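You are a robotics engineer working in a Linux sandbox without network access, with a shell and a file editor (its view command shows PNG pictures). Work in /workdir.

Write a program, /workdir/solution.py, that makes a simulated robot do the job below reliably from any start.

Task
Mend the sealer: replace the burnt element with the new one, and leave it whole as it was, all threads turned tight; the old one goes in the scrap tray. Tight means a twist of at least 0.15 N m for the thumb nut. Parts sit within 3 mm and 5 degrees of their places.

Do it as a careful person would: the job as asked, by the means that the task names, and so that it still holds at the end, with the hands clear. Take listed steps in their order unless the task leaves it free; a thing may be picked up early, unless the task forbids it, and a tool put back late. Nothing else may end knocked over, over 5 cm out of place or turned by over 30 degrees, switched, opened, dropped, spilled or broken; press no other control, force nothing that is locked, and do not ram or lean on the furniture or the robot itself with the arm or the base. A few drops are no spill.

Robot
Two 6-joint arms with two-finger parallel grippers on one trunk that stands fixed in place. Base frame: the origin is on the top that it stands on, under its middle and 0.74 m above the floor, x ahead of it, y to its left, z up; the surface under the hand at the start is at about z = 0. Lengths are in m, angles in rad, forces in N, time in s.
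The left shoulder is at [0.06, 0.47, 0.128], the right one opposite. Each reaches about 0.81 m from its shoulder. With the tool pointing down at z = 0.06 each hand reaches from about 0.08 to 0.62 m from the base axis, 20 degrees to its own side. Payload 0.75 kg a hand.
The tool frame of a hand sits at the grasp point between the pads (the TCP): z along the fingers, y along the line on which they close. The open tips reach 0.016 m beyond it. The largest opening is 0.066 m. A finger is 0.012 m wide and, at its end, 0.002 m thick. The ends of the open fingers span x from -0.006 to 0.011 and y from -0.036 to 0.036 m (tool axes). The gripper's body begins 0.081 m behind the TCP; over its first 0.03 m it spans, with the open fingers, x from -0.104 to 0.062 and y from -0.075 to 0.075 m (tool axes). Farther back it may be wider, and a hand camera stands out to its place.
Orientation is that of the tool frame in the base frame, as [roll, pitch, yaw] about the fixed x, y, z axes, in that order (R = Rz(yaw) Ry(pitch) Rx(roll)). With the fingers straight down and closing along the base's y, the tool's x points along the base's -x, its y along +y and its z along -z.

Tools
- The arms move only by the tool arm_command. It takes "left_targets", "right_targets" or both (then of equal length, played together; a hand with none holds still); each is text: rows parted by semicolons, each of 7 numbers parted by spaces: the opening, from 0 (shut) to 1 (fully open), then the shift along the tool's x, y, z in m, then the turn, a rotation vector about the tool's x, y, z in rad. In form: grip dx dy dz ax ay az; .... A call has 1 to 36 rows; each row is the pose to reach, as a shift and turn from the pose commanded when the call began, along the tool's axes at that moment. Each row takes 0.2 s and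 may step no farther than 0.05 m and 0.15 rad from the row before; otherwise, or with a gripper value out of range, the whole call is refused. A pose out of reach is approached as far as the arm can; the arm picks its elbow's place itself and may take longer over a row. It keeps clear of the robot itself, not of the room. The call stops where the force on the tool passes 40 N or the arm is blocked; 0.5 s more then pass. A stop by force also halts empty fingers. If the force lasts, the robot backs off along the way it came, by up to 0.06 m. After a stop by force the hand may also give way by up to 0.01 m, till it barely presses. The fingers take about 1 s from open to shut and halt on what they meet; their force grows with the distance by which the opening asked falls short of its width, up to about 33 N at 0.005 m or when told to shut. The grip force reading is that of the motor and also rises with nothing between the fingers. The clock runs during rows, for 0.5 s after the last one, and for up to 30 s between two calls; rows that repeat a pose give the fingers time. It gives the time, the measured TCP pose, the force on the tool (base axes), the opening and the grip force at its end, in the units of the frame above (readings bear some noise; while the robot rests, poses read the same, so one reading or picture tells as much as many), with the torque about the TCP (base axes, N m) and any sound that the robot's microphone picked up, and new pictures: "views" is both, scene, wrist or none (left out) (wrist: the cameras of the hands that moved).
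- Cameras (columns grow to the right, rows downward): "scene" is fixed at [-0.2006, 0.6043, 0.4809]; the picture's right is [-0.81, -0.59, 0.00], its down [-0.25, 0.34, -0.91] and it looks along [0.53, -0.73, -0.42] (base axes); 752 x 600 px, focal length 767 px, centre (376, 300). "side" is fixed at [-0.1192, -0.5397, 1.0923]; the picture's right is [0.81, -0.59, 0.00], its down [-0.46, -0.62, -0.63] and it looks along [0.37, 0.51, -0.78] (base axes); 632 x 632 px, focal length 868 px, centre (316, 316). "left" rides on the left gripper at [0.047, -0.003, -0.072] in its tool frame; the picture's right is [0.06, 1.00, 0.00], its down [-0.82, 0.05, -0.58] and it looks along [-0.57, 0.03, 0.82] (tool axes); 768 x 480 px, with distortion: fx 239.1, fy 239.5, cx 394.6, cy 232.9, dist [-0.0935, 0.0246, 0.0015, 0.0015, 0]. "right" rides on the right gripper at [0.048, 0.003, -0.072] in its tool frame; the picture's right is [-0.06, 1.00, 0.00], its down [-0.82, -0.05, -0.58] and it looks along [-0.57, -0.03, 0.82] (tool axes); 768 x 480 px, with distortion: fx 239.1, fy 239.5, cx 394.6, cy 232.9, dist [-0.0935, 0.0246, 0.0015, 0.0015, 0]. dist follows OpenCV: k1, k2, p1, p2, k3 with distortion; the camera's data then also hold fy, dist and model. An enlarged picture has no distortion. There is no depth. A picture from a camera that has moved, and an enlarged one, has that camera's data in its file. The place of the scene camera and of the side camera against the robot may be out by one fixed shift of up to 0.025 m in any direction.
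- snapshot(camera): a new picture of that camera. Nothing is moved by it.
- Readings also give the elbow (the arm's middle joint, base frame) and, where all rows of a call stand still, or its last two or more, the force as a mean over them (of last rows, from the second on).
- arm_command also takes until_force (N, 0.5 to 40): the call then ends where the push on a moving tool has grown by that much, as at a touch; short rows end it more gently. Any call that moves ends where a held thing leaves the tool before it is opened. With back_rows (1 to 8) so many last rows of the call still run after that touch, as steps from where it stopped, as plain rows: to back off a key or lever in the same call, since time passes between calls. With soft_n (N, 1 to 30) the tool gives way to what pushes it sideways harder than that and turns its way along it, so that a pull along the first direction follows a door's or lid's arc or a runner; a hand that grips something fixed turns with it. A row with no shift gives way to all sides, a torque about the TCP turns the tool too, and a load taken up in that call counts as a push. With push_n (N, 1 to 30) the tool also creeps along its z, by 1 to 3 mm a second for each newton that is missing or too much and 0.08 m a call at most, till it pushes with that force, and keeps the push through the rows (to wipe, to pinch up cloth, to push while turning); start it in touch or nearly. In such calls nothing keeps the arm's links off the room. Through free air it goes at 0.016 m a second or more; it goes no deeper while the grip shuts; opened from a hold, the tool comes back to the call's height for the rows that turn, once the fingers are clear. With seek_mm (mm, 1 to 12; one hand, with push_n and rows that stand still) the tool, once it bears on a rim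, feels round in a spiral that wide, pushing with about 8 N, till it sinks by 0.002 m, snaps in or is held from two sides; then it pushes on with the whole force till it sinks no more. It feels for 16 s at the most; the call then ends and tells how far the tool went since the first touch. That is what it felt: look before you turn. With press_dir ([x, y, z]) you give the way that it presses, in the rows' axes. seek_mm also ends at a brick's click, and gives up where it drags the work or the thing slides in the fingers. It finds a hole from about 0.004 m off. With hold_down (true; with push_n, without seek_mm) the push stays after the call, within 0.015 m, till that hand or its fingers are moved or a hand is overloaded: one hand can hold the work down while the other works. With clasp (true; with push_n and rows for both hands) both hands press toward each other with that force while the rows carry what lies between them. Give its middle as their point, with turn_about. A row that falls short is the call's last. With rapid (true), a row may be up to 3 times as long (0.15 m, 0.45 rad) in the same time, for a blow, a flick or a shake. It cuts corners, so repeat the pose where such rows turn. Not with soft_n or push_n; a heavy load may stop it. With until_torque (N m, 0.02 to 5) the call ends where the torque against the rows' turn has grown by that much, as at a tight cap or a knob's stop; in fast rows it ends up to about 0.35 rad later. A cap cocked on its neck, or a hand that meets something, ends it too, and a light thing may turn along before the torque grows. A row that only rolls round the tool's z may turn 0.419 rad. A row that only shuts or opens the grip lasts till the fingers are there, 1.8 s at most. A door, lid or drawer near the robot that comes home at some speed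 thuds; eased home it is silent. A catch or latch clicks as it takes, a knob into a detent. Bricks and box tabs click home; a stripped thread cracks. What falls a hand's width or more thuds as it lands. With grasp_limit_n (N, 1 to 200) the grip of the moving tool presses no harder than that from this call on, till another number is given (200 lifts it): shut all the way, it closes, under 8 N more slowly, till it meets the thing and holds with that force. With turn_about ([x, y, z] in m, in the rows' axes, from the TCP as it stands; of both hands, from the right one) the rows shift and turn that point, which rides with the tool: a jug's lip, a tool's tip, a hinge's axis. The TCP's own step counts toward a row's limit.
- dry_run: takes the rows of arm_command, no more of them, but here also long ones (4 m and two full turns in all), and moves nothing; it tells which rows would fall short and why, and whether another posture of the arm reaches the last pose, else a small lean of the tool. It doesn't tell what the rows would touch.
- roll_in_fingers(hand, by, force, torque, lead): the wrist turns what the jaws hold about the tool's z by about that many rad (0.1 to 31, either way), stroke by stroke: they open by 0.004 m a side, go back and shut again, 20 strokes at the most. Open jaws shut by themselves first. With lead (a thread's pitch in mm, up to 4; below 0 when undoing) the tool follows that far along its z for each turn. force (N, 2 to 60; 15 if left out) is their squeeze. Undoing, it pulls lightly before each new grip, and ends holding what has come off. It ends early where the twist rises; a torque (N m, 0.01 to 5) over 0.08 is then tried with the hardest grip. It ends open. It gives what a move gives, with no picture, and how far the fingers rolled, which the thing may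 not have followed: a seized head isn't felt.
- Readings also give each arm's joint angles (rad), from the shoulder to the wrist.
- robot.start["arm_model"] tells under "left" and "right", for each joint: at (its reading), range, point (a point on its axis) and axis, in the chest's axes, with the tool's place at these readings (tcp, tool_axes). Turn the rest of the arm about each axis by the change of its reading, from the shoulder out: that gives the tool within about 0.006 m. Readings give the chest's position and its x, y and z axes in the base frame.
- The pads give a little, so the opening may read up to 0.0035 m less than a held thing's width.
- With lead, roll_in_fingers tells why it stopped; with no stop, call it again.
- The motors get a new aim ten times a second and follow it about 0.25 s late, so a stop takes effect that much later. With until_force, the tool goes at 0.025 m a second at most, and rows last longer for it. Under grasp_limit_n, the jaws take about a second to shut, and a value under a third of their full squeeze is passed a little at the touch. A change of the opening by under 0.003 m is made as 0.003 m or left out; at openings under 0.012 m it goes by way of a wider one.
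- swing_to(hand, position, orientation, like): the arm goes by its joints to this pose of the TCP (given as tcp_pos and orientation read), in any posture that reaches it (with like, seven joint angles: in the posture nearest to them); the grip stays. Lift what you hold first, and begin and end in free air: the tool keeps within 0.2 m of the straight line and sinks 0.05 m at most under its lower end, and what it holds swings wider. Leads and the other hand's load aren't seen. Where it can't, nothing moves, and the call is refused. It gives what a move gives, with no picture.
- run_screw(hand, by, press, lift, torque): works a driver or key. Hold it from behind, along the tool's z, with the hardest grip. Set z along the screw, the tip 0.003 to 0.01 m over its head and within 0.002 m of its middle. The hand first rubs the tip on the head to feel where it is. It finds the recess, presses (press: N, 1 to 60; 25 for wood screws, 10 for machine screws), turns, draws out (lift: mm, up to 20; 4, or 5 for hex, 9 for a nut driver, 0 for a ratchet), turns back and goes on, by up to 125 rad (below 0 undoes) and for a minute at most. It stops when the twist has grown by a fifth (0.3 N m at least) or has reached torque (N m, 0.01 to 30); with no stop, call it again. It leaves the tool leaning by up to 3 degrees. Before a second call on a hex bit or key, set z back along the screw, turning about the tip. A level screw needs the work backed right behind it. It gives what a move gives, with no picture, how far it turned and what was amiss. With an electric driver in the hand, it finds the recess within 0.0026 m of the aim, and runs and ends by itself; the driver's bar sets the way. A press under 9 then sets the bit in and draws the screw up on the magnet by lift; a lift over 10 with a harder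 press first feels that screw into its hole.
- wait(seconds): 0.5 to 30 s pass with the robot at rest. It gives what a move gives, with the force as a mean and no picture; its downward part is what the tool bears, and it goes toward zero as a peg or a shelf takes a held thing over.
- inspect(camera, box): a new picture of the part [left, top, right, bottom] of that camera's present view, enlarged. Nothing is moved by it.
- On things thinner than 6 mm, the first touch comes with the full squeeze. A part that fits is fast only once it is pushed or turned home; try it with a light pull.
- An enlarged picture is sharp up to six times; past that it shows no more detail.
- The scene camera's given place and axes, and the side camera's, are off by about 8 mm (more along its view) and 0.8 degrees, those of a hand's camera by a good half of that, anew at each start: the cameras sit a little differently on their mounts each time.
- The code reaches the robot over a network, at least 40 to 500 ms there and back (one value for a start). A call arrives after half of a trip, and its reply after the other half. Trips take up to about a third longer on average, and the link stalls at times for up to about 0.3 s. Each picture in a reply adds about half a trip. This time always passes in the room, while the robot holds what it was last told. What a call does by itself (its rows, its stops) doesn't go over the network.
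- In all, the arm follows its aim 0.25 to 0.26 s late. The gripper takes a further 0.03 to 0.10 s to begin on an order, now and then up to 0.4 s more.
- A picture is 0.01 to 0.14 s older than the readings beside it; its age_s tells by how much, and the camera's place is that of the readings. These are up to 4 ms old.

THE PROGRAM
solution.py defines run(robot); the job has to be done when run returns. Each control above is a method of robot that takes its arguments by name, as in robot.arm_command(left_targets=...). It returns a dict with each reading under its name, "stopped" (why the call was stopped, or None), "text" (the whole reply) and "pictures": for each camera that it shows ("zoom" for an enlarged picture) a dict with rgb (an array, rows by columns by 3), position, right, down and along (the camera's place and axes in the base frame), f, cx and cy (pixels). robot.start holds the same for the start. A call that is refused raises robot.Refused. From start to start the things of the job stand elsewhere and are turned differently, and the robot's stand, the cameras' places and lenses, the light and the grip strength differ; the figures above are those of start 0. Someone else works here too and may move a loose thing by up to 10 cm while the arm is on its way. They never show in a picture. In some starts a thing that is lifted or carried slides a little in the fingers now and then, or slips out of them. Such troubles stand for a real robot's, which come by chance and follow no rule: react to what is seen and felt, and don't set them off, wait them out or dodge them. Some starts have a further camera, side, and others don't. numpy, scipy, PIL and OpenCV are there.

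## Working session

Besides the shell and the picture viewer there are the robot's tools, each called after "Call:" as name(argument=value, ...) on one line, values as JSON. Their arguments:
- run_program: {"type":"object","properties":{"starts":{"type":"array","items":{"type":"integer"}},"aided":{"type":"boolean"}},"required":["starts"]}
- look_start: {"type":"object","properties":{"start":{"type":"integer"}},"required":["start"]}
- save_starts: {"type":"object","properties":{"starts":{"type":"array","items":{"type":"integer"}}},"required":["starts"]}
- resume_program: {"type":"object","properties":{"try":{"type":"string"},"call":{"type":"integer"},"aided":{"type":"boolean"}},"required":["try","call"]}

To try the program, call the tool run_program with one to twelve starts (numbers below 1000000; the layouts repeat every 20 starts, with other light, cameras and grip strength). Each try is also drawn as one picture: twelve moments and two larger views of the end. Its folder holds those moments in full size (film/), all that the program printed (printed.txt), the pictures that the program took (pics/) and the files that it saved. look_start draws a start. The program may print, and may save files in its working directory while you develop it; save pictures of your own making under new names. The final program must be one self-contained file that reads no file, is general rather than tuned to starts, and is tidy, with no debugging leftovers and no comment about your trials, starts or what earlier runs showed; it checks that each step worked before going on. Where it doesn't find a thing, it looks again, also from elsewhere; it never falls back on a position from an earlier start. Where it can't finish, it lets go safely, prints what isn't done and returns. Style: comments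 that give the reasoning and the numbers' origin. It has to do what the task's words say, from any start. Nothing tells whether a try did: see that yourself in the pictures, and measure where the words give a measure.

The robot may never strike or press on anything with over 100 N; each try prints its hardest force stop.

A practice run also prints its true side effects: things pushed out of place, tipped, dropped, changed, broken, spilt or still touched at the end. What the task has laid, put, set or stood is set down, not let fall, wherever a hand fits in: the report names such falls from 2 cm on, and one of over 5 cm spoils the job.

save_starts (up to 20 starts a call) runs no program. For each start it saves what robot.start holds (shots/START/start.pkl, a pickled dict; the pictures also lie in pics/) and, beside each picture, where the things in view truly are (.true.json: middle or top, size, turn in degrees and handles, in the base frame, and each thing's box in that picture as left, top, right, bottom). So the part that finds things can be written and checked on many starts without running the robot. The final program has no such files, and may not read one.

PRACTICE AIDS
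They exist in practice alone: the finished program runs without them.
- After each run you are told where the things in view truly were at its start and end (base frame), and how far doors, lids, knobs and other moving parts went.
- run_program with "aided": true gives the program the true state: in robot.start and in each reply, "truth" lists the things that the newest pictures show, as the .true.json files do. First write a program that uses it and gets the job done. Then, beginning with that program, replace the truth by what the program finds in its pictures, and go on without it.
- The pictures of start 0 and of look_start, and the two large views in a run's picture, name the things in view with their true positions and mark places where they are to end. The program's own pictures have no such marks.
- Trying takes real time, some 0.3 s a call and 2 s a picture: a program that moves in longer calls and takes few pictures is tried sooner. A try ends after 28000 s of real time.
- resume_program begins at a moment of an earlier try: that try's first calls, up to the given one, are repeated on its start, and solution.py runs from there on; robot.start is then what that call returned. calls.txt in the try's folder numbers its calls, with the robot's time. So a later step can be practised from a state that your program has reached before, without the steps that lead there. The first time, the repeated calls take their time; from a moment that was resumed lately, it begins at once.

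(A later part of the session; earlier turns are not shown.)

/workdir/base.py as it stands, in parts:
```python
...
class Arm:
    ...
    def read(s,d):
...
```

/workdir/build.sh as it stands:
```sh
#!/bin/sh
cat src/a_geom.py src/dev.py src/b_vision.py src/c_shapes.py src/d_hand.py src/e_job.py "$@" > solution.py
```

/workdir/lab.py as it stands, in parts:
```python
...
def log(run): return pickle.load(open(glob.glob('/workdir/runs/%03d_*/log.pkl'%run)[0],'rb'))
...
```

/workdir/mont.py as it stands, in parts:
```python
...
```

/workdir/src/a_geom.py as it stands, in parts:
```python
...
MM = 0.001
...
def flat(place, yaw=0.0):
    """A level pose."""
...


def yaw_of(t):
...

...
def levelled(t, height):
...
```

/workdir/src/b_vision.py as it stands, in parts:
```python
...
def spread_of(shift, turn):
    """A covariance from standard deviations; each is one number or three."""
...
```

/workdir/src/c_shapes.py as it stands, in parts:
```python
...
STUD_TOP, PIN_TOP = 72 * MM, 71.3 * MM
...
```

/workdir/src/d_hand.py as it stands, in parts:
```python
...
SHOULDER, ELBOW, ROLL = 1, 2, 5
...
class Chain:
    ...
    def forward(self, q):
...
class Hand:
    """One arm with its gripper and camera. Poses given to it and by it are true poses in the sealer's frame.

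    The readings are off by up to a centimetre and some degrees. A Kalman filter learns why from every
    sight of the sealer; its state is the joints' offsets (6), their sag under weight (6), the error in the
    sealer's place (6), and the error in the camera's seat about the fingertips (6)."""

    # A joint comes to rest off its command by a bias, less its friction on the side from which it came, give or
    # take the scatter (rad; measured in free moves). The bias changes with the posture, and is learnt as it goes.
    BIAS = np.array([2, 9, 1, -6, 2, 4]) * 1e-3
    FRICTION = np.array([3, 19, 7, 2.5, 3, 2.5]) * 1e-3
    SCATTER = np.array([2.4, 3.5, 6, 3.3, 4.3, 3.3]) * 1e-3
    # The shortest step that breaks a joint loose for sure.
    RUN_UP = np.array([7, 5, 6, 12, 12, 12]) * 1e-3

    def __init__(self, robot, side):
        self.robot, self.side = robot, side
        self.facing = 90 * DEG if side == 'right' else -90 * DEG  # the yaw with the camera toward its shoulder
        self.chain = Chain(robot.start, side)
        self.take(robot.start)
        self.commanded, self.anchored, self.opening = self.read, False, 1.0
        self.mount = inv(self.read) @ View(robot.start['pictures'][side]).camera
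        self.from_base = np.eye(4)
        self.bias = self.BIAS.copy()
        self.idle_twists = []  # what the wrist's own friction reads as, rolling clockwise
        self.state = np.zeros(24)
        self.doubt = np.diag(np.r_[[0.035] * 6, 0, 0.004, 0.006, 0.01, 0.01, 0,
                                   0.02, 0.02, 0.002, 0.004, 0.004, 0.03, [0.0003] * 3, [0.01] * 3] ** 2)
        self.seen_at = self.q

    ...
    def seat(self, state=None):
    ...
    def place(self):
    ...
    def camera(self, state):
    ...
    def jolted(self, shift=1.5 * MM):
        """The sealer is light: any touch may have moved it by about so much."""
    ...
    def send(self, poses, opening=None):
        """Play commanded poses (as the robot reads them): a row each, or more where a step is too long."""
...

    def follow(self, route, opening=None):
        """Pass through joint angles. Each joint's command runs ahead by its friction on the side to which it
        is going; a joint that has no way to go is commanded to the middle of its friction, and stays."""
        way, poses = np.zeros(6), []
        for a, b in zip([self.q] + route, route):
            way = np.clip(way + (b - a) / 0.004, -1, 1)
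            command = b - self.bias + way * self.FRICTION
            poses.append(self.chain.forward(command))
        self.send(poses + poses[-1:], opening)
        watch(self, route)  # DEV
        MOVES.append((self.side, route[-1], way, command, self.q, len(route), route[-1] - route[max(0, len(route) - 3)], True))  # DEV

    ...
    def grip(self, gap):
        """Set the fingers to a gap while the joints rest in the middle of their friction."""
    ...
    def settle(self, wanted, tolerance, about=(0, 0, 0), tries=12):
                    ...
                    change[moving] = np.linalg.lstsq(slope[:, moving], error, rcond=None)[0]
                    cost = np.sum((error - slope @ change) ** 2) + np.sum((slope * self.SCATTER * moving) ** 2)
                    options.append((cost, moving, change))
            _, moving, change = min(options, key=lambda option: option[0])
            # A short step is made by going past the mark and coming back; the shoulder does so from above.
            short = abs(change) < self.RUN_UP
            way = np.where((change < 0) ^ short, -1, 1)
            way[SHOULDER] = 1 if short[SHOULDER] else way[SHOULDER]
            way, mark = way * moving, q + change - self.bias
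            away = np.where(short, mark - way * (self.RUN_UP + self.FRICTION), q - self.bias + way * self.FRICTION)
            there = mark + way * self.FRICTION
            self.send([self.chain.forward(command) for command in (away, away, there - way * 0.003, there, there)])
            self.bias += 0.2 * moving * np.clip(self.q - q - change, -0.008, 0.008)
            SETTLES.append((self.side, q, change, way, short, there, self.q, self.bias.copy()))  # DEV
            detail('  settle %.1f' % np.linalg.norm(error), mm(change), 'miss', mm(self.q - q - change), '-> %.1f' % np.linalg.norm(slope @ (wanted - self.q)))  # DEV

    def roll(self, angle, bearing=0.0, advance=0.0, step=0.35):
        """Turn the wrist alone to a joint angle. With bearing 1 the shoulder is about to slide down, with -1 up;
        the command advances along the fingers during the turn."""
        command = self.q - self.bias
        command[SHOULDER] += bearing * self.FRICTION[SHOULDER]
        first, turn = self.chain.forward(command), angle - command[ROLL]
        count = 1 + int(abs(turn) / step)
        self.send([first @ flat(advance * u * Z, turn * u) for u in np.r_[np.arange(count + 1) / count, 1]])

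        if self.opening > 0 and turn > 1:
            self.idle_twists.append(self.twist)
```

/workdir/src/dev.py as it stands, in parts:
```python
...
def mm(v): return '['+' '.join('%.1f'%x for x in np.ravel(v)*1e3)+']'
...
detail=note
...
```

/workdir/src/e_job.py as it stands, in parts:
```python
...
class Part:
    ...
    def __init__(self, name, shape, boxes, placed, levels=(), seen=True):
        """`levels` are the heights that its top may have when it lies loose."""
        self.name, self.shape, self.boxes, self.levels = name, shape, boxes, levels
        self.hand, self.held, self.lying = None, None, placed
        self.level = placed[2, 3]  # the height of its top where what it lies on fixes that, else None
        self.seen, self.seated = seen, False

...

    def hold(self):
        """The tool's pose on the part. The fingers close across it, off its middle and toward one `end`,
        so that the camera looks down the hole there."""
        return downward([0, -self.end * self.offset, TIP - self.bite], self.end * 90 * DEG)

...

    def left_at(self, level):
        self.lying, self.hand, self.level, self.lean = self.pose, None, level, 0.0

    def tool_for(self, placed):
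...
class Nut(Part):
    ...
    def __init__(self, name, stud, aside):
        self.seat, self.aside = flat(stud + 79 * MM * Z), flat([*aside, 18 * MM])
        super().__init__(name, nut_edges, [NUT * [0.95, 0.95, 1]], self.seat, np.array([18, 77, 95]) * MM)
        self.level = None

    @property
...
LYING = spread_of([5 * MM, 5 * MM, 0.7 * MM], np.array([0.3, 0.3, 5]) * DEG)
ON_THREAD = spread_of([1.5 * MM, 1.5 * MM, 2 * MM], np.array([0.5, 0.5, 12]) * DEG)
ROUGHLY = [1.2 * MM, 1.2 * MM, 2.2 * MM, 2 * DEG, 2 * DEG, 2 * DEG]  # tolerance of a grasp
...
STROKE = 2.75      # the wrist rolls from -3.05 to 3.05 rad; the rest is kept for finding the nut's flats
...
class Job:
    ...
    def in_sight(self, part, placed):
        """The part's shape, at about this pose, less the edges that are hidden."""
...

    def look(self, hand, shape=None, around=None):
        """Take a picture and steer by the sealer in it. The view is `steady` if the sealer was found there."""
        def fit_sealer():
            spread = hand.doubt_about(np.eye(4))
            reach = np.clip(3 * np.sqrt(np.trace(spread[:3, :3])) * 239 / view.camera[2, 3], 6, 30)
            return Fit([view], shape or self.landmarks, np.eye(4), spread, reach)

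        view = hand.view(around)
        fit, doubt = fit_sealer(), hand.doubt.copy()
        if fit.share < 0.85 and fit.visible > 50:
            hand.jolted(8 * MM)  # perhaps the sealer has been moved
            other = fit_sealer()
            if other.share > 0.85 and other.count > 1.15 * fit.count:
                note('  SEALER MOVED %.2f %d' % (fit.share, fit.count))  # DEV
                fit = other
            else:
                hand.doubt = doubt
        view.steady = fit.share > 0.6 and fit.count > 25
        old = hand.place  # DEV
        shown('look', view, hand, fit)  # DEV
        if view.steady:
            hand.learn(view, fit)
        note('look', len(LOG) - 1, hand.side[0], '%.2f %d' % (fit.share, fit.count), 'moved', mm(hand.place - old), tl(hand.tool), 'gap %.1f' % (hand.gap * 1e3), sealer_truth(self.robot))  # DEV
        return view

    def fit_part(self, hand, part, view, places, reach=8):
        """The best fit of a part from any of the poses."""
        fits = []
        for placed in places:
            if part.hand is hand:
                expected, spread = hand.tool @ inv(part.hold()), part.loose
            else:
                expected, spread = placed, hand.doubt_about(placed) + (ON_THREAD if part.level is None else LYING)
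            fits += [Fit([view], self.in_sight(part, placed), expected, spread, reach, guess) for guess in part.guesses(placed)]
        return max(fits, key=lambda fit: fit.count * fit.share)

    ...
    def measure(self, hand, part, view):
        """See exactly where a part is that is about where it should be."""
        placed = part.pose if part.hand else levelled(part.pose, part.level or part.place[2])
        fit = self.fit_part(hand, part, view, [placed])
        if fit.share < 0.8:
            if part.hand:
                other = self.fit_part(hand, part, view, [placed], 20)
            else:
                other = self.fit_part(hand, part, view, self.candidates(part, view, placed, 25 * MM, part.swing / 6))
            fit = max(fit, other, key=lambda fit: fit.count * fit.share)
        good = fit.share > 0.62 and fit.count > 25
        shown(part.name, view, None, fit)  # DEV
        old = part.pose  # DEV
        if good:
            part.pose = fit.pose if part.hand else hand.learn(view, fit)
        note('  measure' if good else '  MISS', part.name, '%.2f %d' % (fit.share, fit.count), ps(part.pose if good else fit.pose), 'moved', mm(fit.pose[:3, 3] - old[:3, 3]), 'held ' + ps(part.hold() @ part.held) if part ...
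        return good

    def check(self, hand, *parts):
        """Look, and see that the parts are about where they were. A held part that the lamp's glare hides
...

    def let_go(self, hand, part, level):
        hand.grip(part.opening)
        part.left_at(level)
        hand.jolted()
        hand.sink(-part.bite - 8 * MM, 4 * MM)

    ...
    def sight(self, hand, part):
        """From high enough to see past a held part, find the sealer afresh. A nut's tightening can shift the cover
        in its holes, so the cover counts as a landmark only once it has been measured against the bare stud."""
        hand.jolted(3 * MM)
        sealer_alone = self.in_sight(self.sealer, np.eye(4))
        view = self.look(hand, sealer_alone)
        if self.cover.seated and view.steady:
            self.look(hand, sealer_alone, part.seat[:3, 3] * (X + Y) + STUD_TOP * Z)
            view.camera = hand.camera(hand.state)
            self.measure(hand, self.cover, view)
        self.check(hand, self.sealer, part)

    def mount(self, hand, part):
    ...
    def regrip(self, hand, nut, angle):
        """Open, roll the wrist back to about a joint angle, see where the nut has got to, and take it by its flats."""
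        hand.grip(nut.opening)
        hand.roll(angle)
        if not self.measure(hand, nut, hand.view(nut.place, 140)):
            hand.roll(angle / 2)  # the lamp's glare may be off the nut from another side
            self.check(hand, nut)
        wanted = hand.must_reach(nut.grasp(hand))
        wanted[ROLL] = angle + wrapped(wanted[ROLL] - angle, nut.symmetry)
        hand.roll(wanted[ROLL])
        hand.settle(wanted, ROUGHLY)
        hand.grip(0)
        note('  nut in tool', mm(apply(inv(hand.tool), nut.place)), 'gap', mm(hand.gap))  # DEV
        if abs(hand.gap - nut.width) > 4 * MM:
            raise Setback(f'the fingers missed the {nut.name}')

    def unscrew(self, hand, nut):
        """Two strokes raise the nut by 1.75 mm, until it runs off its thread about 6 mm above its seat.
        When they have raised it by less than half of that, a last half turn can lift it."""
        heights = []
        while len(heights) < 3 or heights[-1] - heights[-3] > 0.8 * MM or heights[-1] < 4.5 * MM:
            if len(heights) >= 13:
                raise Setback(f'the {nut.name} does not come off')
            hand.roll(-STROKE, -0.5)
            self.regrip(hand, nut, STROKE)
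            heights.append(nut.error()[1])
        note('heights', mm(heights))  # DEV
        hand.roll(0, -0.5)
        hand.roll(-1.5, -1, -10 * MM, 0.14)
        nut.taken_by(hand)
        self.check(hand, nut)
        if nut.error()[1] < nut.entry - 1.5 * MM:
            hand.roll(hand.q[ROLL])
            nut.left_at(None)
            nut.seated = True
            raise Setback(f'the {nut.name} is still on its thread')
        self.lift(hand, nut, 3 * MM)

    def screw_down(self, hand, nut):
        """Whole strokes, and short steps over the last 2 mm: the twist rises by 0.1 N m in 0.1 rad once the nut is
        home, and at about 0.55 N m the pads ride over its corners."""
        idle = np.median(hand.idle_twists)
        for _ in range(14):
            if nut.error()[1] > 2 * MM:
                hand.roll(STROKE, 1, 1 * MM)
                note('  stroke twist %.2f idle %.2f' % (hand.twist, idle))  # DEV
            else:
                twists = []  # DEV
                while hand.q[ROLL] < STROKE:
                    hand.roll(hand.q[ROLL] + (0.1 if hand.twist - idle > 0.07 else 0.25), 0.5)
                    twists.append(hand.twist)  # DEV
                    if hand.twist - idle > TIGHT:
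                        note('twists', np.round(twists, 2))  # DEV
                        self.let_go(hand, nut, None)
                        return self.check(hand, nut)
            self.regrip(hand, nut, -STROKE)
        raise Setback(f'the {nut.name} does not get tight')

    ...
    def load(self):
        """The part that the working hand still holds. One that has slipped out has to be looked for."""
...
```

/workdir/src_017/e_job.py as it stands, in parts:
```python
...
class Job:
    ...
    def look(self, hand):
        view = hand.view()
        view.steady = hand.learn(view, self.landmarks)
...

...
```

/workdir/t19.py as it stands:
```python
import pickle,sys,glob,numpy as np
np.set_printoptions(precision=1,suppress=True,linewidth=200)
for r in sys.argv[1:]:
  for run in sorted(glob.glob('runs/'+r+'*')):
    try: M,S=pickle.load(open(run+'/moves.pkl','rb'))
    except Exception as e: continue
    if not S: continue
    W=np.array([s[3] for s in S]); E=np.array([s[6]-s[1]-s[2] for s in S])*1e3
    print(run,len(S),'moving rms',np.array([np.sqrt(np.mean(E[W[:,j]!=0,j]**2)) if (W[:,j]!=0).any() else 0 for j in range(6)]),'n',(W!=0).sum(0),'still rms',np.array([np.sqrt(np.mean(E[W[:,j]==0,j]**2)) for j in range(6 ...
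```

View /workdir/my/m.png

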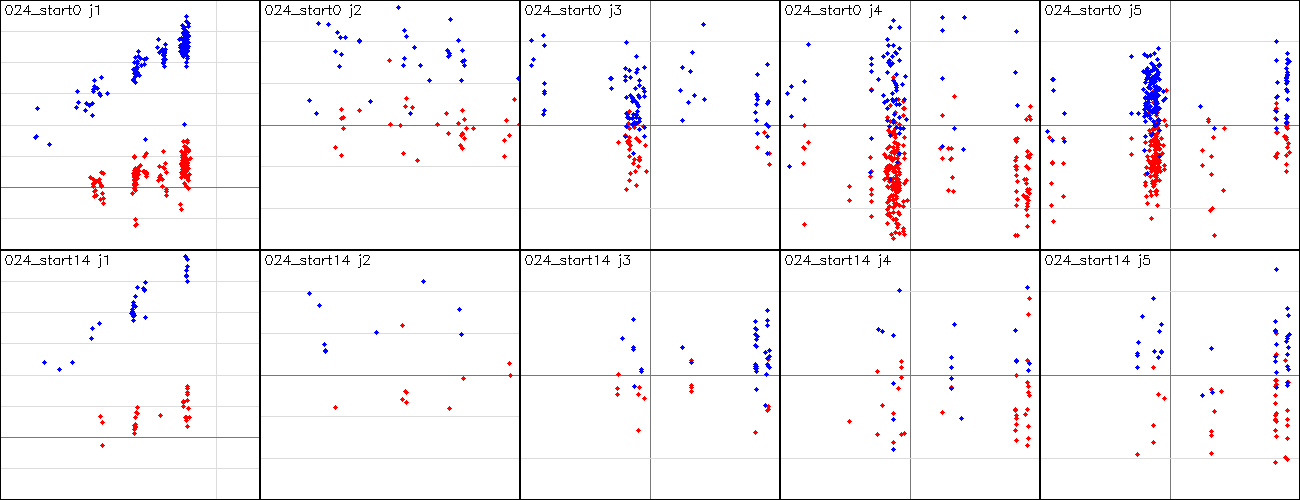

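```bash
cd /workdir; cat > ed.py <<'E'
def sub(p,a,b):
    p='/workdir/'+p; s=open(p).read(); assert s.count(a)==1,(p,a,s.count(a)); open(p,'w').write(s.replace(a,b))
E
python - <<'E'
from ed import sub
H='src/d_hand.py'; J='src/e_job.py'
sub(H,'''    # A joint comes to rest off its command by a bias, less its friction on the side from which it came, give or
    # take the scatter (rad; measured in free moves). The bias changes with the posture, and is learnt as it goes.
    BIAS = np.array([2, 9, 1, -6, 2, 4]) * 1e-3
    FRICTION = np.array([3, 19, 7, 2.5, 3, 2.5]) * 1e-3
''','''    # A joint comes to rest off its command by its sag, less its friction on the side from which it came, give or
    # take the scatter (rad, and rad for each N m of weight; all measured in free moves).
    SAG = np.array([0, 3.2, 2.4, 0, 0, 0]) * 1e-3
    FRICTION = np.array([2.5, 8, 9, 2, 4, 3.5]) * 1e-3
    LOADED_FRICTION = np.array([0, 1.6, 0, 0, 0, 0]) * 1e-3
''')
sub(H,"        self.bias = self.BIAS.copy()\n","        self.bias = np.zeros(6)  # what this arm's joints rest off by beyond that\n")
sub(H,'''    def follow(self, route, opening=None):
        """Pass through joint angles. Each joint's command runs ahead by its friction on the side to which it
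        is going; a joint that has no way to go is commanded to the middle of its friction, and stays."""
''','''    def command(self, q, way):
        """The pose to command for joint angles. Each joint's command runs ahead by its friction on the side to which
        it is going (`way` 1 or -1); with 0 it is commanded to the middle of its friction, and stays stuck."""
        weight = self.chain.weight(q)
        self.last = q - self.SAG * weight - self.bias + way * (self.FRICTION + self.LOADED_FRICTION * abs(weight))  # DEV
        return self.chain.forward(q - self.SAG * weight - self.bias + way * (self.FRICTION + self.LOADED_FRICTION * abs(weight)))

    def follow(self, route, opening=None):
        """Pass through joint angles."""
''')
sub(H,'''            command = b - self.bias + way * self.FRICTION
            poses.append(self.chain.forward(command))
''','''            poses.append(self.command(b, way))
''')
sub(H,"way, command, self.q, len(route)","way, self.last, self.q, len(route)")
sub(H,'''            way, mark = way * moving, q + change - self.bias
            away = np.where(short, mark - way * (self.RUN_UP + self.FRICTION), q - self.bias + way * self.FRICTION)
            there = mark + way * self.FRICTION
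            self.send([self.chain.forward(command) for command in (away, away, there - way * 0.003, there, there)])
            self.bias += 0.2 * moving * np.clip(self.q - q - change, -0.008, 0.008)
            SETTLES.append((self.side, q, change, way, short, there, self.q, self.bias.copy()))  # DEV
''','''            way, mark = way * moving, q + change
            away = self.command(np.where(short, mark - way * self.RUN_UP, q), np.where(short, -way, way))
            there = self.command(mark, way)
            last = self.last  # DEV
            self.send([away, away, self.command(mark - way * 0.003, way), there, there])
            self.bias += 0.12 * np.clip(self.q - mark, -0.008, 0.008)
            SETTLES.append((self.side, q, change, way, short, last, self.q, self.bias.copy()))  # DEV
''')
sub(H,'''        """Turn the wrist alone to a joint angle. With bearing 1 the shoulder is about to slide down, with -1 up;
        the command advances along the fingers during the turn."""
        command = self.q - self.bias
        command[SHOULDER] += bearing * self.FRICTION[SHOULDER]
        first, turn = self.chain.forward(command), angle - command[ROLL]
        count = 1 + int(abs(turn) / step)
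        self.send([first @ flat(advance * u * Z, turn * u) for u in np.r_[np.arange(count + 1) / count, 1]])

''','''        """Turn the wrist alone to a joint angle. With bearing 1 the shoulder is about to slide down, with -1 up;
        the command advances along the fingers during the turn."""
        first, turn = self.command(self.q, bearing * np.eye(6)[SHOULDER]), angle - self.q[ROLL]
        count = 1 + int(abs(turn) / step)
        before = self.place  # DEV
        self.send([first @ flat(advance * u * Z, turn * u) for u in np.r_[np.arange(count + 1) / count, 1]])
        if abs(turn) > 1: detail('  roll %.1f gap %.1f' % (turn, self.gap * 1e3), mm(self.place - before), self.force)  # DEV
''')
sub(J,"            hand.roll(-STROKE, -0.5)\n","            hand.roll(-STROKE)\n")
sub(J,"        hand.roll(0, -0.5)\n","        hand.roll(0)\n")
# seated nuts stand on their studs
sub(J,"ON_THREAD = spread_of([1.5 * MM, 1.5 * MM, 2 * MM]","ON_THREAD = spread_of([0.2 * MM, 0.2 * MM, 2 * MM]")
sub(J,"""        placed = part.pose if part.hand else levelled(part.pose, part.level or part.place[2])
        fit =""","""        placed = part.expected()
        fit =""")
sub(J,'''    def hold(self):
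        """The tool's pose on the part.''','''    def expected(self):
        return self.pose if self.hand else levelled(self.pose, self.level)

    def hold(self):
        """The tool's pose on the part.''')
sub(J,'''    def hold(self):
        """On two of its flats."""''','''    def expected(self):
        if self.seated:
            return flat([*self.seat[:2, 3], self.place[2]], yaw_of(self.pose))
        return super().expected()

    def hold(self):
        """On two of its flats."""''')
sub(J,"(ON_THREAD if part.level is None else LYING)","(ON_THREAD if part.seated and isinstance(part, Nut) else LYING)")
sub(J,"""np.array([18, 77, 95]) * MM)
        self.level = None
""","""np.array([18, 77, 95]) * MM)
""")
sub(J,"  # the height of its top where what it lies on fixes that, else None","  # the height of its top, which what it lies on fixes")
sub(J,"""        hand.roll(angle)
        if not self.measure""","""        hand.roll(angle)
        hand.jolted()
        if not self.measure""")
sub(J,"""            nut.left_at(None)
            nut.seated = True
            raise""","""            nut.left_at(nut.place[2], seated=True)
            raise""")
sub(J,"""            nut.left_at(None)
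            nut.seated = True
        self.screw_down""","""            nut.left_at(nut.place[2], seated=True)
        self.screw_down""")
sub(J,"""    def left_at(self, level):
        self.lying, self.hand, self.level, self.lean = self.pose, None, level, 0.0
""","""    def left_at(self, level, seated=False):
        self.lying, self.hand, self.level, self.lean, self.seated = self.pose, None, level, 0.0, seated
""")
sub(J,"""    def let_go(self, hand, part, level):
        hand.grip(part.opening)
        part.left_at(level)
""","""    def let_go(self, hand, part, level):
        hand.grip(part.opening)
        part.left_at(level, part.seated)
""")
sub(J,"""                        self.let_go(hand, nut, None)
                        return self.check(hand, nut)
""","""                        self.let_go(hand, nut, nut.place[2])
                        return self.sight(hand, nut)
""")
sub(J,'''        """From high enough to see past a held part, find the sealer afresh. A nut's tightening can shift the cover
        in its holes, so the cover counts as a landmark only once it has been measured against the bare stud."""
        hand.jolted(3 * MM)
        sealer_alone = self.in_sight(self.sealer, np.eye(4))
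        view = self.look(hand, sealer_alone)
        if self.cover.seated and view.steady:
            self.look(hand, sealer_alone, part.seat[:3, 3] * (X + Y) + STUD_TOP * Z)
            view.camera = hand.camera(hand.state)
            self.measure(hand, self.cover, view)
        self.check(hand, self.sealer, part)
''','''        """Until a nut clamps it, the cover shifts by a millimetre in its holes. To serve as a landmark, it is
        measured afresh against the sealer's front end, and against the nut there once that is on."""
        hand.jolted(3 * MM)
        view = self.look(hand, self.in_sight(self.sealer, np.eye(4)))
        if part is self.nuts[1] and view.steady:
            self.measure(hand, part, view)
            self.measure(hand, self.cover, view)
        self.check(hand, self.sealer, part)
''')
sub(J,"""        hand.jolted(3 * MM)
        view = self.look(hand, self.in_sight(self.sealer, np.eye(4)))
        if part is self.nuts[1] and view.steady:
            self.measure(hand, part, view)
            self.measure(hand, self.cover, view)
""","""        hand.jolted(3 * MM)
        if part is self.nuts[1]:
            view = self.look(hand, self.in_sight(self.sealer, np.eye(4)))
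            if view.steady:
                self.measure(hand, part, view)
                self.measure(hand, self.cover, view)
""")
sub(J,"def look(self, hand, shape=None, around=None):","def look(self, hand, shape=None):")
sub(J,"view = hand.view(around)","view = hand.view()")
E
grep -n "level" src/e_job.py | grep -v "levels\|#" | cut -c1-150; sh build.sh x6.py
```

```text
35:        return self.pose if self.hand else levelled(self.pose, self.level)
53:    def left_at(self, level, seated=False):
54:        self.lying, self.hand, self.level, self.lean, self.seated = self.pose, None, level, 0.0, seated
263:        """The sealer's level pose in the frame of the views' cameras, or None."""
271:        return levelled(best.pose, 0) if best.share > 0.65 and best.count > 90 else None
305:                part.level = level
306:                around = flat([*spot, level], 90 * DEG if part is self.tray else 0)
358:    def let_go(self, hand, part, level):
360:        part.left_at(level, part.seated)
401:            return levelled(beside[0].pose @ spot, spot[2, 3]) if beside else spot
```

Call:
run_program(starts=[14,1,5], aided=true)

```text
start 14: the program ran to its end; ended at 906 s after 519 calls; force stops 1, the hardest at 40 N; side effects: none; picture: runs/025_start14/film.png
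truly, at the start (base frame, m): new element middle [0.387, -0.095, 0.021], turned -96.0 degrees; element cover middle [0.278, -0.015, 0.067], turned -90.0 degrees; thumb nut middle [0.263, 0.055, 0.07], turned -90.0 degrees; thumb nut middle [0.263, -0.085, 0.07], turned -90.0 degrees; burnt element middle [0.297, -0.015, 0.069], turned -90.0 degrees; scrap top [0.327, 0.225, 0.004], turned -90.0 degrees; spare sealer arm middle [0.297, -0.297, 0.252], turned to 123.9 degrees (shut 0.0, open 125.0); spare sealer middle [0.291, -0.04, 0.056], turned -90.0 degrees; element rest middle [0.387, -0.095, 0.008], turned -96.0 degrees; scrap tray middle [0.327, 0.225, 0.013], turned -90.0 degrees; leaflet middle [0.602, -0.028, 0.133], turned -99.0 degrees; bottle cap middle [0.237, 0.455, 0.011], turned 90.0 degrees
truly, at the end (base frame, m): new element middle [0.298, -0.014, 0.069], turned -90.0 degrees; element cover middle [0.28, -0.014, 0.067], turned -91.0 degrees; thumb nut middle [0.265, 0.056, 0.07], turned 125.0 degrees; thumb nut middle [0.264, -0.084, 0.07], turned -155.0 degrees; burnt element middle [0.329, 0.225, 0.009], turned 0.0 degrees; scrap top [0.327, 0.225, 0.004], turned -90.0 degrees; spare sealer arm middle [0.297, -0.299, 0.25], turned to 125.0 degrees (shut 0.0, open 125.0); spare sealer middle [0.292, -0.039, 0.056], turned -90.0 degrees; bottle cap middle [0.237, 0.455, 0.011], turned 90.0 degrees; scrap tray middle [0.327, 0.225, 0.013], turned -90.0 degrees; refill bottle middle [0.327, 0.515, 0.07], turned -168.0 degrees; bottle cap middle [0.237, 0.515, 0.011], turned 90.0 degrees; element rest middle [0.387, -0.095, 0.008], turned -96.0 degrees; refill bottle middle [0.412, 0.515, 0.07], turned -121.0 degrees; bottle cap middle [0.237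, 0.575, 0.011], turned 90.0 degrees; refill bottle middle [0.327, 0.6, 0.07], turned 98.0 degrees
truly, parts that move: spare sealer arm turns from 0 (shut) to 125 (open) degrees: 123.9 at the start, 123.9 to 125 on the way, 125 at the end
SETBACK screw the thumb nut at the front back on : the right hand was stopped in row 16 (right hand): the held thing left the tool; the commanded pose is now the measured one call 370
SETBACK screw the thumb nut at the front back on : the thumb nut at the front is not where it was call 382
SETBACK screw the thumb nut at the hinge back on : the right hand was stopped in row 14 (right hand): the force on the tool passed its limit at 40 N (the readings are from after the stop); the commanded pose is now the measured one call 499
DONE

start 1: the program ran to its end; ended at 941 s after 455 calls; force stops 0; side effects: none; picture: runs/025_start1/film.png
truly, at the start (base frame, m): new element middle [0.436, -0.189, 0.021], turned -59.0 degrees; element cover middle [0.278, -0.065, 0.067], turned -90.0 degrees; thumb nut middle [0.263, 0.005, 0.07], turned -90.0 degrees; thumb nut middle [0.263, -0.135, 0.07], turned -90.0 degrees; burnt element middle [0.297, -0.065, 0.069], turned -90.0 degrees; scrap top [0.327, 0.175, 0.004], turned -90.0 degrees; spare sealer arm middle [0.297, -0.35, 0.25], turned to 125.0 degrees (shut 0.0, open 125.0); spare sealer middle [0.291, -0.09, 0.056], turned -90.0 degrees; element rest middle [0.436, -0.189, 0.008], turned -59.0 degrees; scrap tray middle [0.327, 0.175, 0.013], turned -90.0 degrees; leaflet middle [0.621, -0.058, 0.133], turned -86.0 degrees; bottle cap middle [0.237, 0.405, 0.011], turned 90.0 degrees
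truly, at the end (base frame, m): 
truly, parts that move: spare sealer arm turns from 0 (shut) to 125 (open) degrees: 125 at the start, 125 to 125 on the way, 125 at the end
SETBACK screw the thumb nut at the hinge back on : the right hand was stopped in row 5 (right hand): the held thing left the tool; the commanded pose is now the measured one call 398
SETBACK screw the thumb nut at the hinge back on : the thumb nut at the hinge is not where it was call 412
SETBACK screw the thumb nut at the hinge back on : the thumb nut at the hinge is not where it was call 424
SETBACK screw the thumb nut at the hinge back on : the thumb nut at the hinge is not where it was call 436
SETBACK screw the thumb nut at the hinge back on : the thumb nut at the hinge is not where it was call 448
NOT DONE screw the thumb nut at the hinge back on

start 5: the program ran to its end; ended at 911 s after 556 calls; force stops 0; side effects: none; picture: runs/025_start5/film.png
truly, at the start (base frame, m): new element middle [0.466, -0.034, 0.021], turned -93.0 degrees; element cover middle [0.278, -0.065, 0.067], turned -90.0 degrees; thumb nut middle [0.263, 0.005, 0.07], turned -90.0 degrees; thumb nut middle [0.263, -0.135, 0.07], turned -90.0 degrees; burnt element middle [0.297, -0.065, 0.069], turned -90.0 degrees; scrap top [0.327, 0.175, 0.004], turned -90.0 degrees; spare sealer arm middle [0.297, -0.35, 0.25], turned to 125.0 degrees (shut 0.0, open 125.0); scrap tray middle [0.327, 0.175, 0.013], turned -90.0 degrees; spare sealer middle [0.291, -0.09, 0.056], turned -90.0 degrees; element rest middle [0.466, -0.034, 0.008], turned -93.0 degrees; leaflet middle [0.617, -0.2, 0.133], turned -89.0 degrees; bottle cap middle [0.237, 0.405, 0.011], turned 90.0 degrees; refill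 bottle middle [0.327, 0.465, 0.07], turned -168.0 degrees; refill bottle middle [0.412, 0.465, 0.07], turned -121.0 degrees; bottle cap middle [0.237, 0.465, 0.011], turned 90.0 degrees
truly, at the end (base frame, m): new element middle [0.299, -0.066, 0.069], turned -89.0 degrees; element cover middle [0.281, -0.067, 0.067], turned -90.0 degrees; thumb nut middle [0.265, 0.004, 0.07], turned -155.0 degrees; thumb nut middle [0.267, -0.136, 0.07], turned -134.0 degrees; burnt element middle [0.328, 0.173, 0.009], turned 0.0 degrees; scrap top [0.327, 0.175, 0.004], turned -90.0 degrees; spare sealer arm middle [0.303, -0.351, 0.25], turned to 125.0 degrees (shut 0.0, open 125.0); spare sealer middle [0.294, -0.091, 0.056], turned -89.0 degrees; bottle cap middle [0.237, 0.405, 0.011], turned 90.0 degrees; scrap tray middle [0.327, 0.175, 0.013], turned -90.0 degrees; refill bottle middle [0.327, 0.465, 0.07], turned -168.0 degrees; bottle cap middle [0.237, 0.465, 0.011], turned 90.0 degrees; refill bottle middle [0.412, 0.465, 0.07], turned -121.0 degrees; bottle cap middle [0.237, 0.525, 0.011], turned 90.0 degrees; refill bottle middle [0.327, 0.55, 0.07], turned 98.0 degrees; bottle cap middle [0.237, 0.585, 0.011], turned 90.0 degrees
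truly, parts that move: spare sealer arm turns from 0 (shut) to 125 (open) degrees: 125 at the start, 125 to 125 on the way, 125 at the end
SETBACK screw the thumb nut at the front back on : the right hand was stopped in row 18 (right hand): the held thing left the tool; the commanded pose is now the measured one call 437
SETBACK screw the thumb nut at the hinge back on : the right hand was stopped in row 14 (right hand): the held thing left the tool; the commanded pose is now the measured one call 533
DONE
```

```bash
cd /workdir; python t19.py 025; for r in 14 1 5; do echo "#### $r"; grep -v "settle\|CLOSE" runs/025_start$r/notes.txt | sed 's/thumb nut at the /nut_/; s/  measure /  m /; s/-0\.0/0/g' | grep -B9 -A3 "^STOP" | grep -v "^SETBACK\|^sealer" | cut -c1-135; done
```

```text
runs/025_start1 56 moving rms [1.6 2.8 0.  2.7 4.  3.6] n [ 1 14  0 12 26 34] still rms [0.6 1.1 1.7 1.9 2.2 2. ]
runs/025_start14 88 moving rms [2.2 3.4 0.  3.4 4.6 3. ] n [ 1 28  0 19 44 51] still rms [0.6 1.1 3.9 1.1 3.  1.7]
runs/025_start5 134 moving rms [2.3 3.4 5.2 2.9 3.5 2.9] n [ 1 43  2 52 49 82] still rms [0.8 0.8 2.6 1.6 3.  1.8]
#### 14
  stroke twist 0.06 idle 0.02
  roll -5.5 gap 31.2 [-0.2 0.6 1.1] [ 1.4  2.2 -1.5]
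  m nut_front 0.97 93 [-34.0 70.0 82.4][-0.1 0 68.4] moved [-0.5 -0.3 -0.8]  TRUE [-34.0 70.0] top 80 yaw -21 tilt 0
  nut in tool [-0.1 -0.1 7.8] gap [23.8]
  roll 5.7 gap 23.2 [-0.1 0.3 -1.4] [2.9 6.6 7. ]
  stroke twist 0.02 idle 0.02
  roll -5.5 gap 31.2 [0.6 0.7 1.5] [3.6 5.5 0.7]
  m nut_front 0.94 90 [-34.0 70.0 81.4][0 -0.2 79.9] moved [0.2 -0.1 -1.1]  TRUE [-34.0 70.0] top 79 yaw 20 tilt 0
  nut in tool [-0.4 0.4 9.7] gap [23.5]
STOP stopped in row 16 (right hand): the held thing left the tool; the commanded pose is now the measured one
anchor [0 -1.3 2.6][0.4 0.1 0.1] time: 665.6|left_tcp_pos: [0.2022, 0.3039, 0.2222]|left_orientation: [3.1, 0.051, 3.141]|left_wrist_fo
--
  stroke twist 0.05 idle 0.02
  roll -5.5 gap 31.2 [0.0 -0.3 0.3] [-2.1 -4.6 -3.1]
  m nut_hinge 0.97 93 [-34.0 -70.0 81.7][0.0 0.0 44.5] moved [0.0 -0.3 -1.1]  TRUE [-34.0 -70.0] top 80 yaw 14 tilt 0
  nut in tool [1.1 0.2 8.3] gap [24.0]
  roll 5.4 gap 23.2 [0.8 -0.2 -0.7] [ 0.1 -3.5  4.6]
  stroke twist 0.11 idle 0.02
  roll -5.5 gap 31.2 [0.6 -0.1 0.4] [-0.3  1.5 -1.2]
  m nut_hinge 0.96 92 [-34.0 -70.0 81.2][0.1 0.0 58.5] moved [0.1 0.3 -0.6]  TRUE [-34.0 -70.0] top 79 yaw 59 tilt 0
  nut in tool [0 0.1 8.8] gap [23.5]
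STOP stopped in row 14 (right hand): the force on the tool passed its limit at 40 N (the readings are from after the stop); the command
anchor [-0.1 0.0 1.7][0.2 0.1 0.0] time: 886.9|left_tcp_pos: [0.2022, 0.3039, 0.2222]|left_orientation: [3.1, 0.051, 3.141]|left_wrist_
#### 1
  m nut_hinge 1.00 96 [-117.1 -144.3 18.0][0 0.0 70.9] moved [0.3 0.0 0]  TRUE [-118.0 -144.0] top 18 yaw -20 tilt 0
look 92 r 0.57 78 moved [0.0 0.0 0.0] [-117.9 -145.8 42.5][0.0 -0.1] gap 42.5 
  m nut_hinge 1.00 96 [-117.4 -144.2 18.1][0.0 0 70.1] moved [-0.3 0.2 0.2]  TRUE [-118.0 -144.0] top 18 yaw -20 tilt 0
look 93 r 0.30 38 moved [0.0 0.0 0.0] [-118.5 -145.8 25.6][0.1 0.2] gap 42.5 
  m nut_hinge 1.00 96 [-117.5 -144.4 18.1][0.0 0 70.2] moved [-0.1 -0.1 0.0]  TRUE [-118.0 -144.0] top 18 yaw -20 tilt 0
  grasp off by [0.1 0.5 0.9][0.1 -0.6 0.0]
  gap [23.5]
look 94 r 0.44 53 moved [0.0 0.0 0.0] [-117.4 -144.7 42.9][0.2 0.2] gap 23.5 
  m nut_hinge 1.00 67 [-117.5 -143.6 35.6][0 -0.2 67.5] moved [-0.1 1.1 0.6] held [1.0 0.5 0.6][0.0 0.1 -2.4] TRUE [-118.0 -143.0] top 
STOP stopped in row 5 (right hand): the held thing left the tool; the commanded pose is now the measured one
anchor [-0.2 0.0 0.9][0.1 0.1 0.1] time: 817.4|left_tcp_pos: [0.1933, 0.2519, 0.22]|left_orientation: [-3.105, 0.0, 3.091]|left_wrist_f
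#### 5
  stroke twist 0.03 idle 0.02
  roll -5.5 gap 31.2 [-0.8 -0.5 0.7] [ 1.9  3.3 -0.8]
  m nut_front 0.99 95 [-34.0 70.0 81.9][0.0 -0.2 40.5] moved [0 0.1 -0.8]  TRUE [-34.0 70.0] top 80 yaw 71 tilt 0
  nut in tool [0.5 0.2 10.1] gap [23.0]
  roll 5.6 gap 23.0 [0.3 -0.1 -1.5] [-1.  -6.   2.7]
  stroke twist 0.04 idle 0.02
  roll -5.5 gap 31.2 [-0.5 0.2 1.7] [-1.  -3.  -1.4]
  m nut_front 0.97 93 [-34.0 70.0 81.2][0 -0.1 54.2] moved [-0.1 -0.1 -0.9]  TRUE [-34.0 70.0] top 79 yaw 114 tilt 0
  nut in tool [-0.8 0.2 8.2] gap [23.0]
STOP stopped in row 18 (right hand): the held thing left the tool; the commanded pose is now the measured one
anchor [0.2 -1.4 3.5][0.6 0.3 0.1] time: 731.6|left_tcp_pos: [0.1946, 0.2532, 0.222]|left_orientation: [-3.141, 0.014, 3.131]|left_wris
--
  stroke twist 0.05 idle 0.02
  roll -5.5 gap 31.2 [-0.1 -0.2 0] [0.8 2.4 1.1]
  m nut_hinge 0.96 92 [-34.0 -70.0 81.8][-0.1 -0.1 104.8] moved [0 0.1 -0.8]  TRUE [-34.8 -69.5] top 80 yaw 15 tilt 0
  nut in tool [-0.2 0.0 7.4] gap [23.0]
  roll 5.4 gap 23.0 [-0.1 0.1 -1.0] [0.3 1.4 6.7]
  stroke twist 0.05 idle 0.02
  roll -5.5 gap 31.2 [-0.8 -0.9 -0.2] [ 0.   0.3 -0.7]
  m nut_hinge 0.95 91 [-34.0 -70.0 81.1][0.0 -0.1 119.3] moved [0 -0.1 -0.8]  TRUE [-34.8 -69.5] top 79 yaw 60 tilt 0
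  nut in tool [1.0 0.1 6.8] gap [23.0]
STOP stopped in row 14 (right hand): the held thing left the tool; the commanded pose is now the measured one
anchor [-0.1 0 0.6][0.1 0.1 0.0] time: 888.5|left_tcp_pos: [0.1946, 0.2532, 0.222]|left_orientation: [-3.141, 0.014, 3.131]|left_wrist_
```

```bash
cd /workdir; grep -v "settle\|CLOSE" runs/025_start1/notes.txt | sed 's/thumb nut at the /nut_/; s/  measure /  m /; s/-0\.0/0/g' | grep -A16 "^STOP" | cut -c1-165; python mont.py runs/025_start1 2 95 96 97 98
```

```text
STOP stopped in row 5 (right hand): the held thing left the tool; the commanded pose is now the measured one
SETBACK the right hand was stopped in row 5 (right hand): the held thing left the tool; the commanded pose is now the measured one call 398
anchor [-0.2 0.0 0.9][0.1 0.1 0.1] time: 817.4|left_tcp_pos: [0.1933, 0.2519, 0.22]|left_orientation: [-3.105, 0.0, 3.091]|left_wrist_force: [-0.8, -0.6, -0.3]|left_
sealer 0.84 245 [0.5 0.1 0.8][-0.2 -0.4 -0.2]
look 96 r 0.86 251 moved [0.9 -0.4 -0.9] [-20.0 -39.5 189.8][0 0.5] gap 65.5 
look 97 r 0.89 119 moved [-0.8 0.9 0.8] [-159.8 -101.0 148.9][-0.1 -0.3] gap 65.5 
  find nut_hinge [18.0] 0.38 19 [-138.2 -174.0 18.0][0.0 0 0.2] TRUE [-118.0 -143.0] top 36 yaw -23 tilt 0
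  find nut_hinge [77.0] 0.55 40 [28.2 -86.8 77.0][0 0.0 1.0] TRUE [-118.0 -143.0] top 36 yaw -23 tilt 0
  find nut_hinge [95.0] 0.58 42 [-60.4 39.0 95.0][0 0.0 0.1] TRUE [-118.0 -143.0] top 36 yaw -23 tilt 0
look 98 r 0.88 195 moved [0.6 0.3 0.7] [-124.4 -38.9 175.2][0.2 0.2] gap 65.5 
  find nut_hinge [18.0] 0.77 74 [-130.8 -183.7 17.7][0.0 0 -0.4] TRUE [-118.0 -143.0] top 36 yaw -23 tilt 0
look 99 r 1.00 7 moved [0.0 0.0 0.0] [-131.5 -184.3 70.8][-0.1 -0.1] gap 41.5 
  MISS nut_hinge 0.54 52 [-128.5 -188.7 17.8][-0.1 0.0 -2.0] moved [2.4 -5.0 -0.1]  TRUE [-118.0 -143.0] top 36 yaw -23 tilt 0
SETBACK the nut_hinge is not where it was call 412
sealer 0.84 239 [0.0 1.0 1.4][0.1 -0.1 -0.1]
look 101 r 0.83 235 moved [0.6 0.6 -1.2] [-20.0 -39.4 184.0][-0.2 -0.1] gap 65.5 
look 102 r 0.88 118 moved [-1.1 0.7 0.4] [-161.0 -99.8 148.5][-0.1 -0.6] gap 65.5 
```

View /workdir/my/m.png

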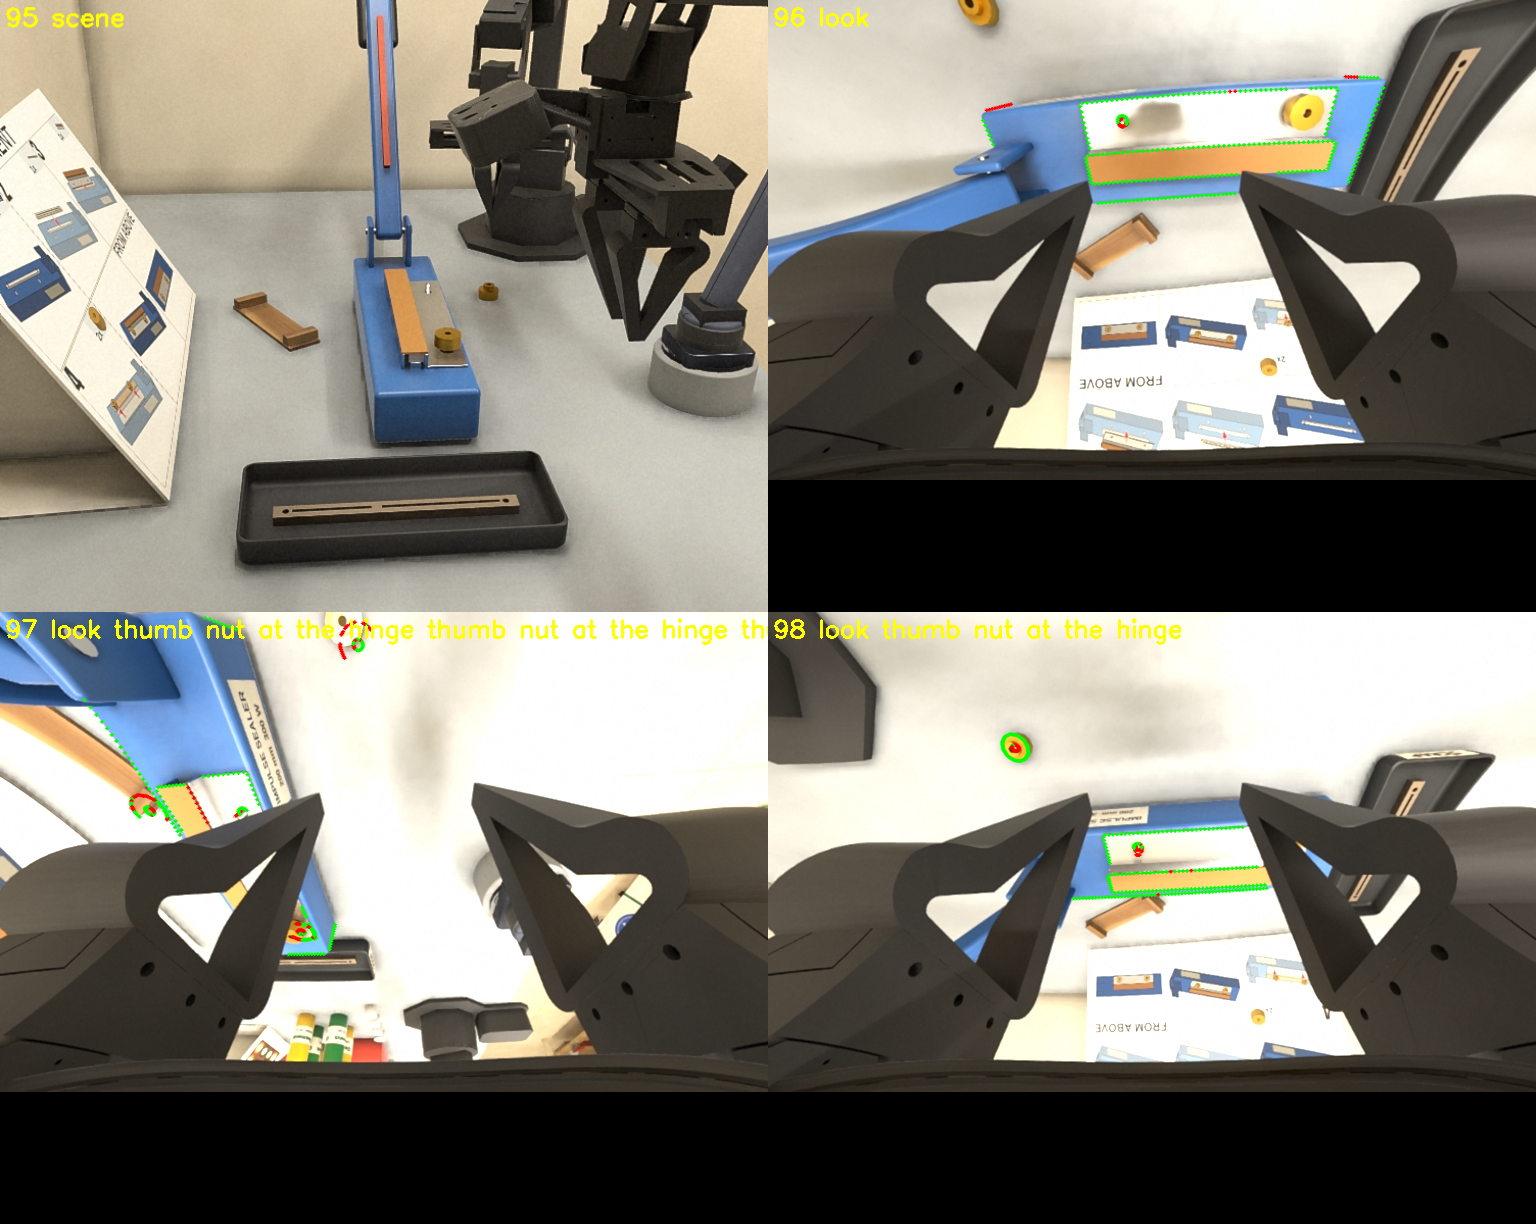

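```bash
cd /workdir; python - <<'E'
from lab import *
L=pickle.load(open('runs/025_start1/log.pkl','rb'))
def crop(i,c,r,s): 
    im=L[i][1]['rgb'][max(0,c[1]-r):c[1]+r,max(0,c[0]-r):c[0]+r,::-1]; return cv2.resize(im,(600,600),interpolation=cv2.INTER_CUBIC)
cv2.imwrite('my/m.png',np.hstack([crop(99,(395,190),60,5),crop(95,(478,286),25,5),crop(95,(438,333),25,5)]))
E
cat runs/025_start1/printed.txt | tail -3; ls runs/025_start1/pics | tail -5
```

```text
SETBACK screw the thumb nut at the hinge back on : the thumb nut at the hinge is not where it was call 436
SETBACK screw the thumb nut at the hinge back on : the thumb nut at the hinge is not where it was call 448
NOT DONE screw the thumb nut at the hinge back on
501_scene.png
505_right.json
505_right.png
506_right.json
506_right.png
```

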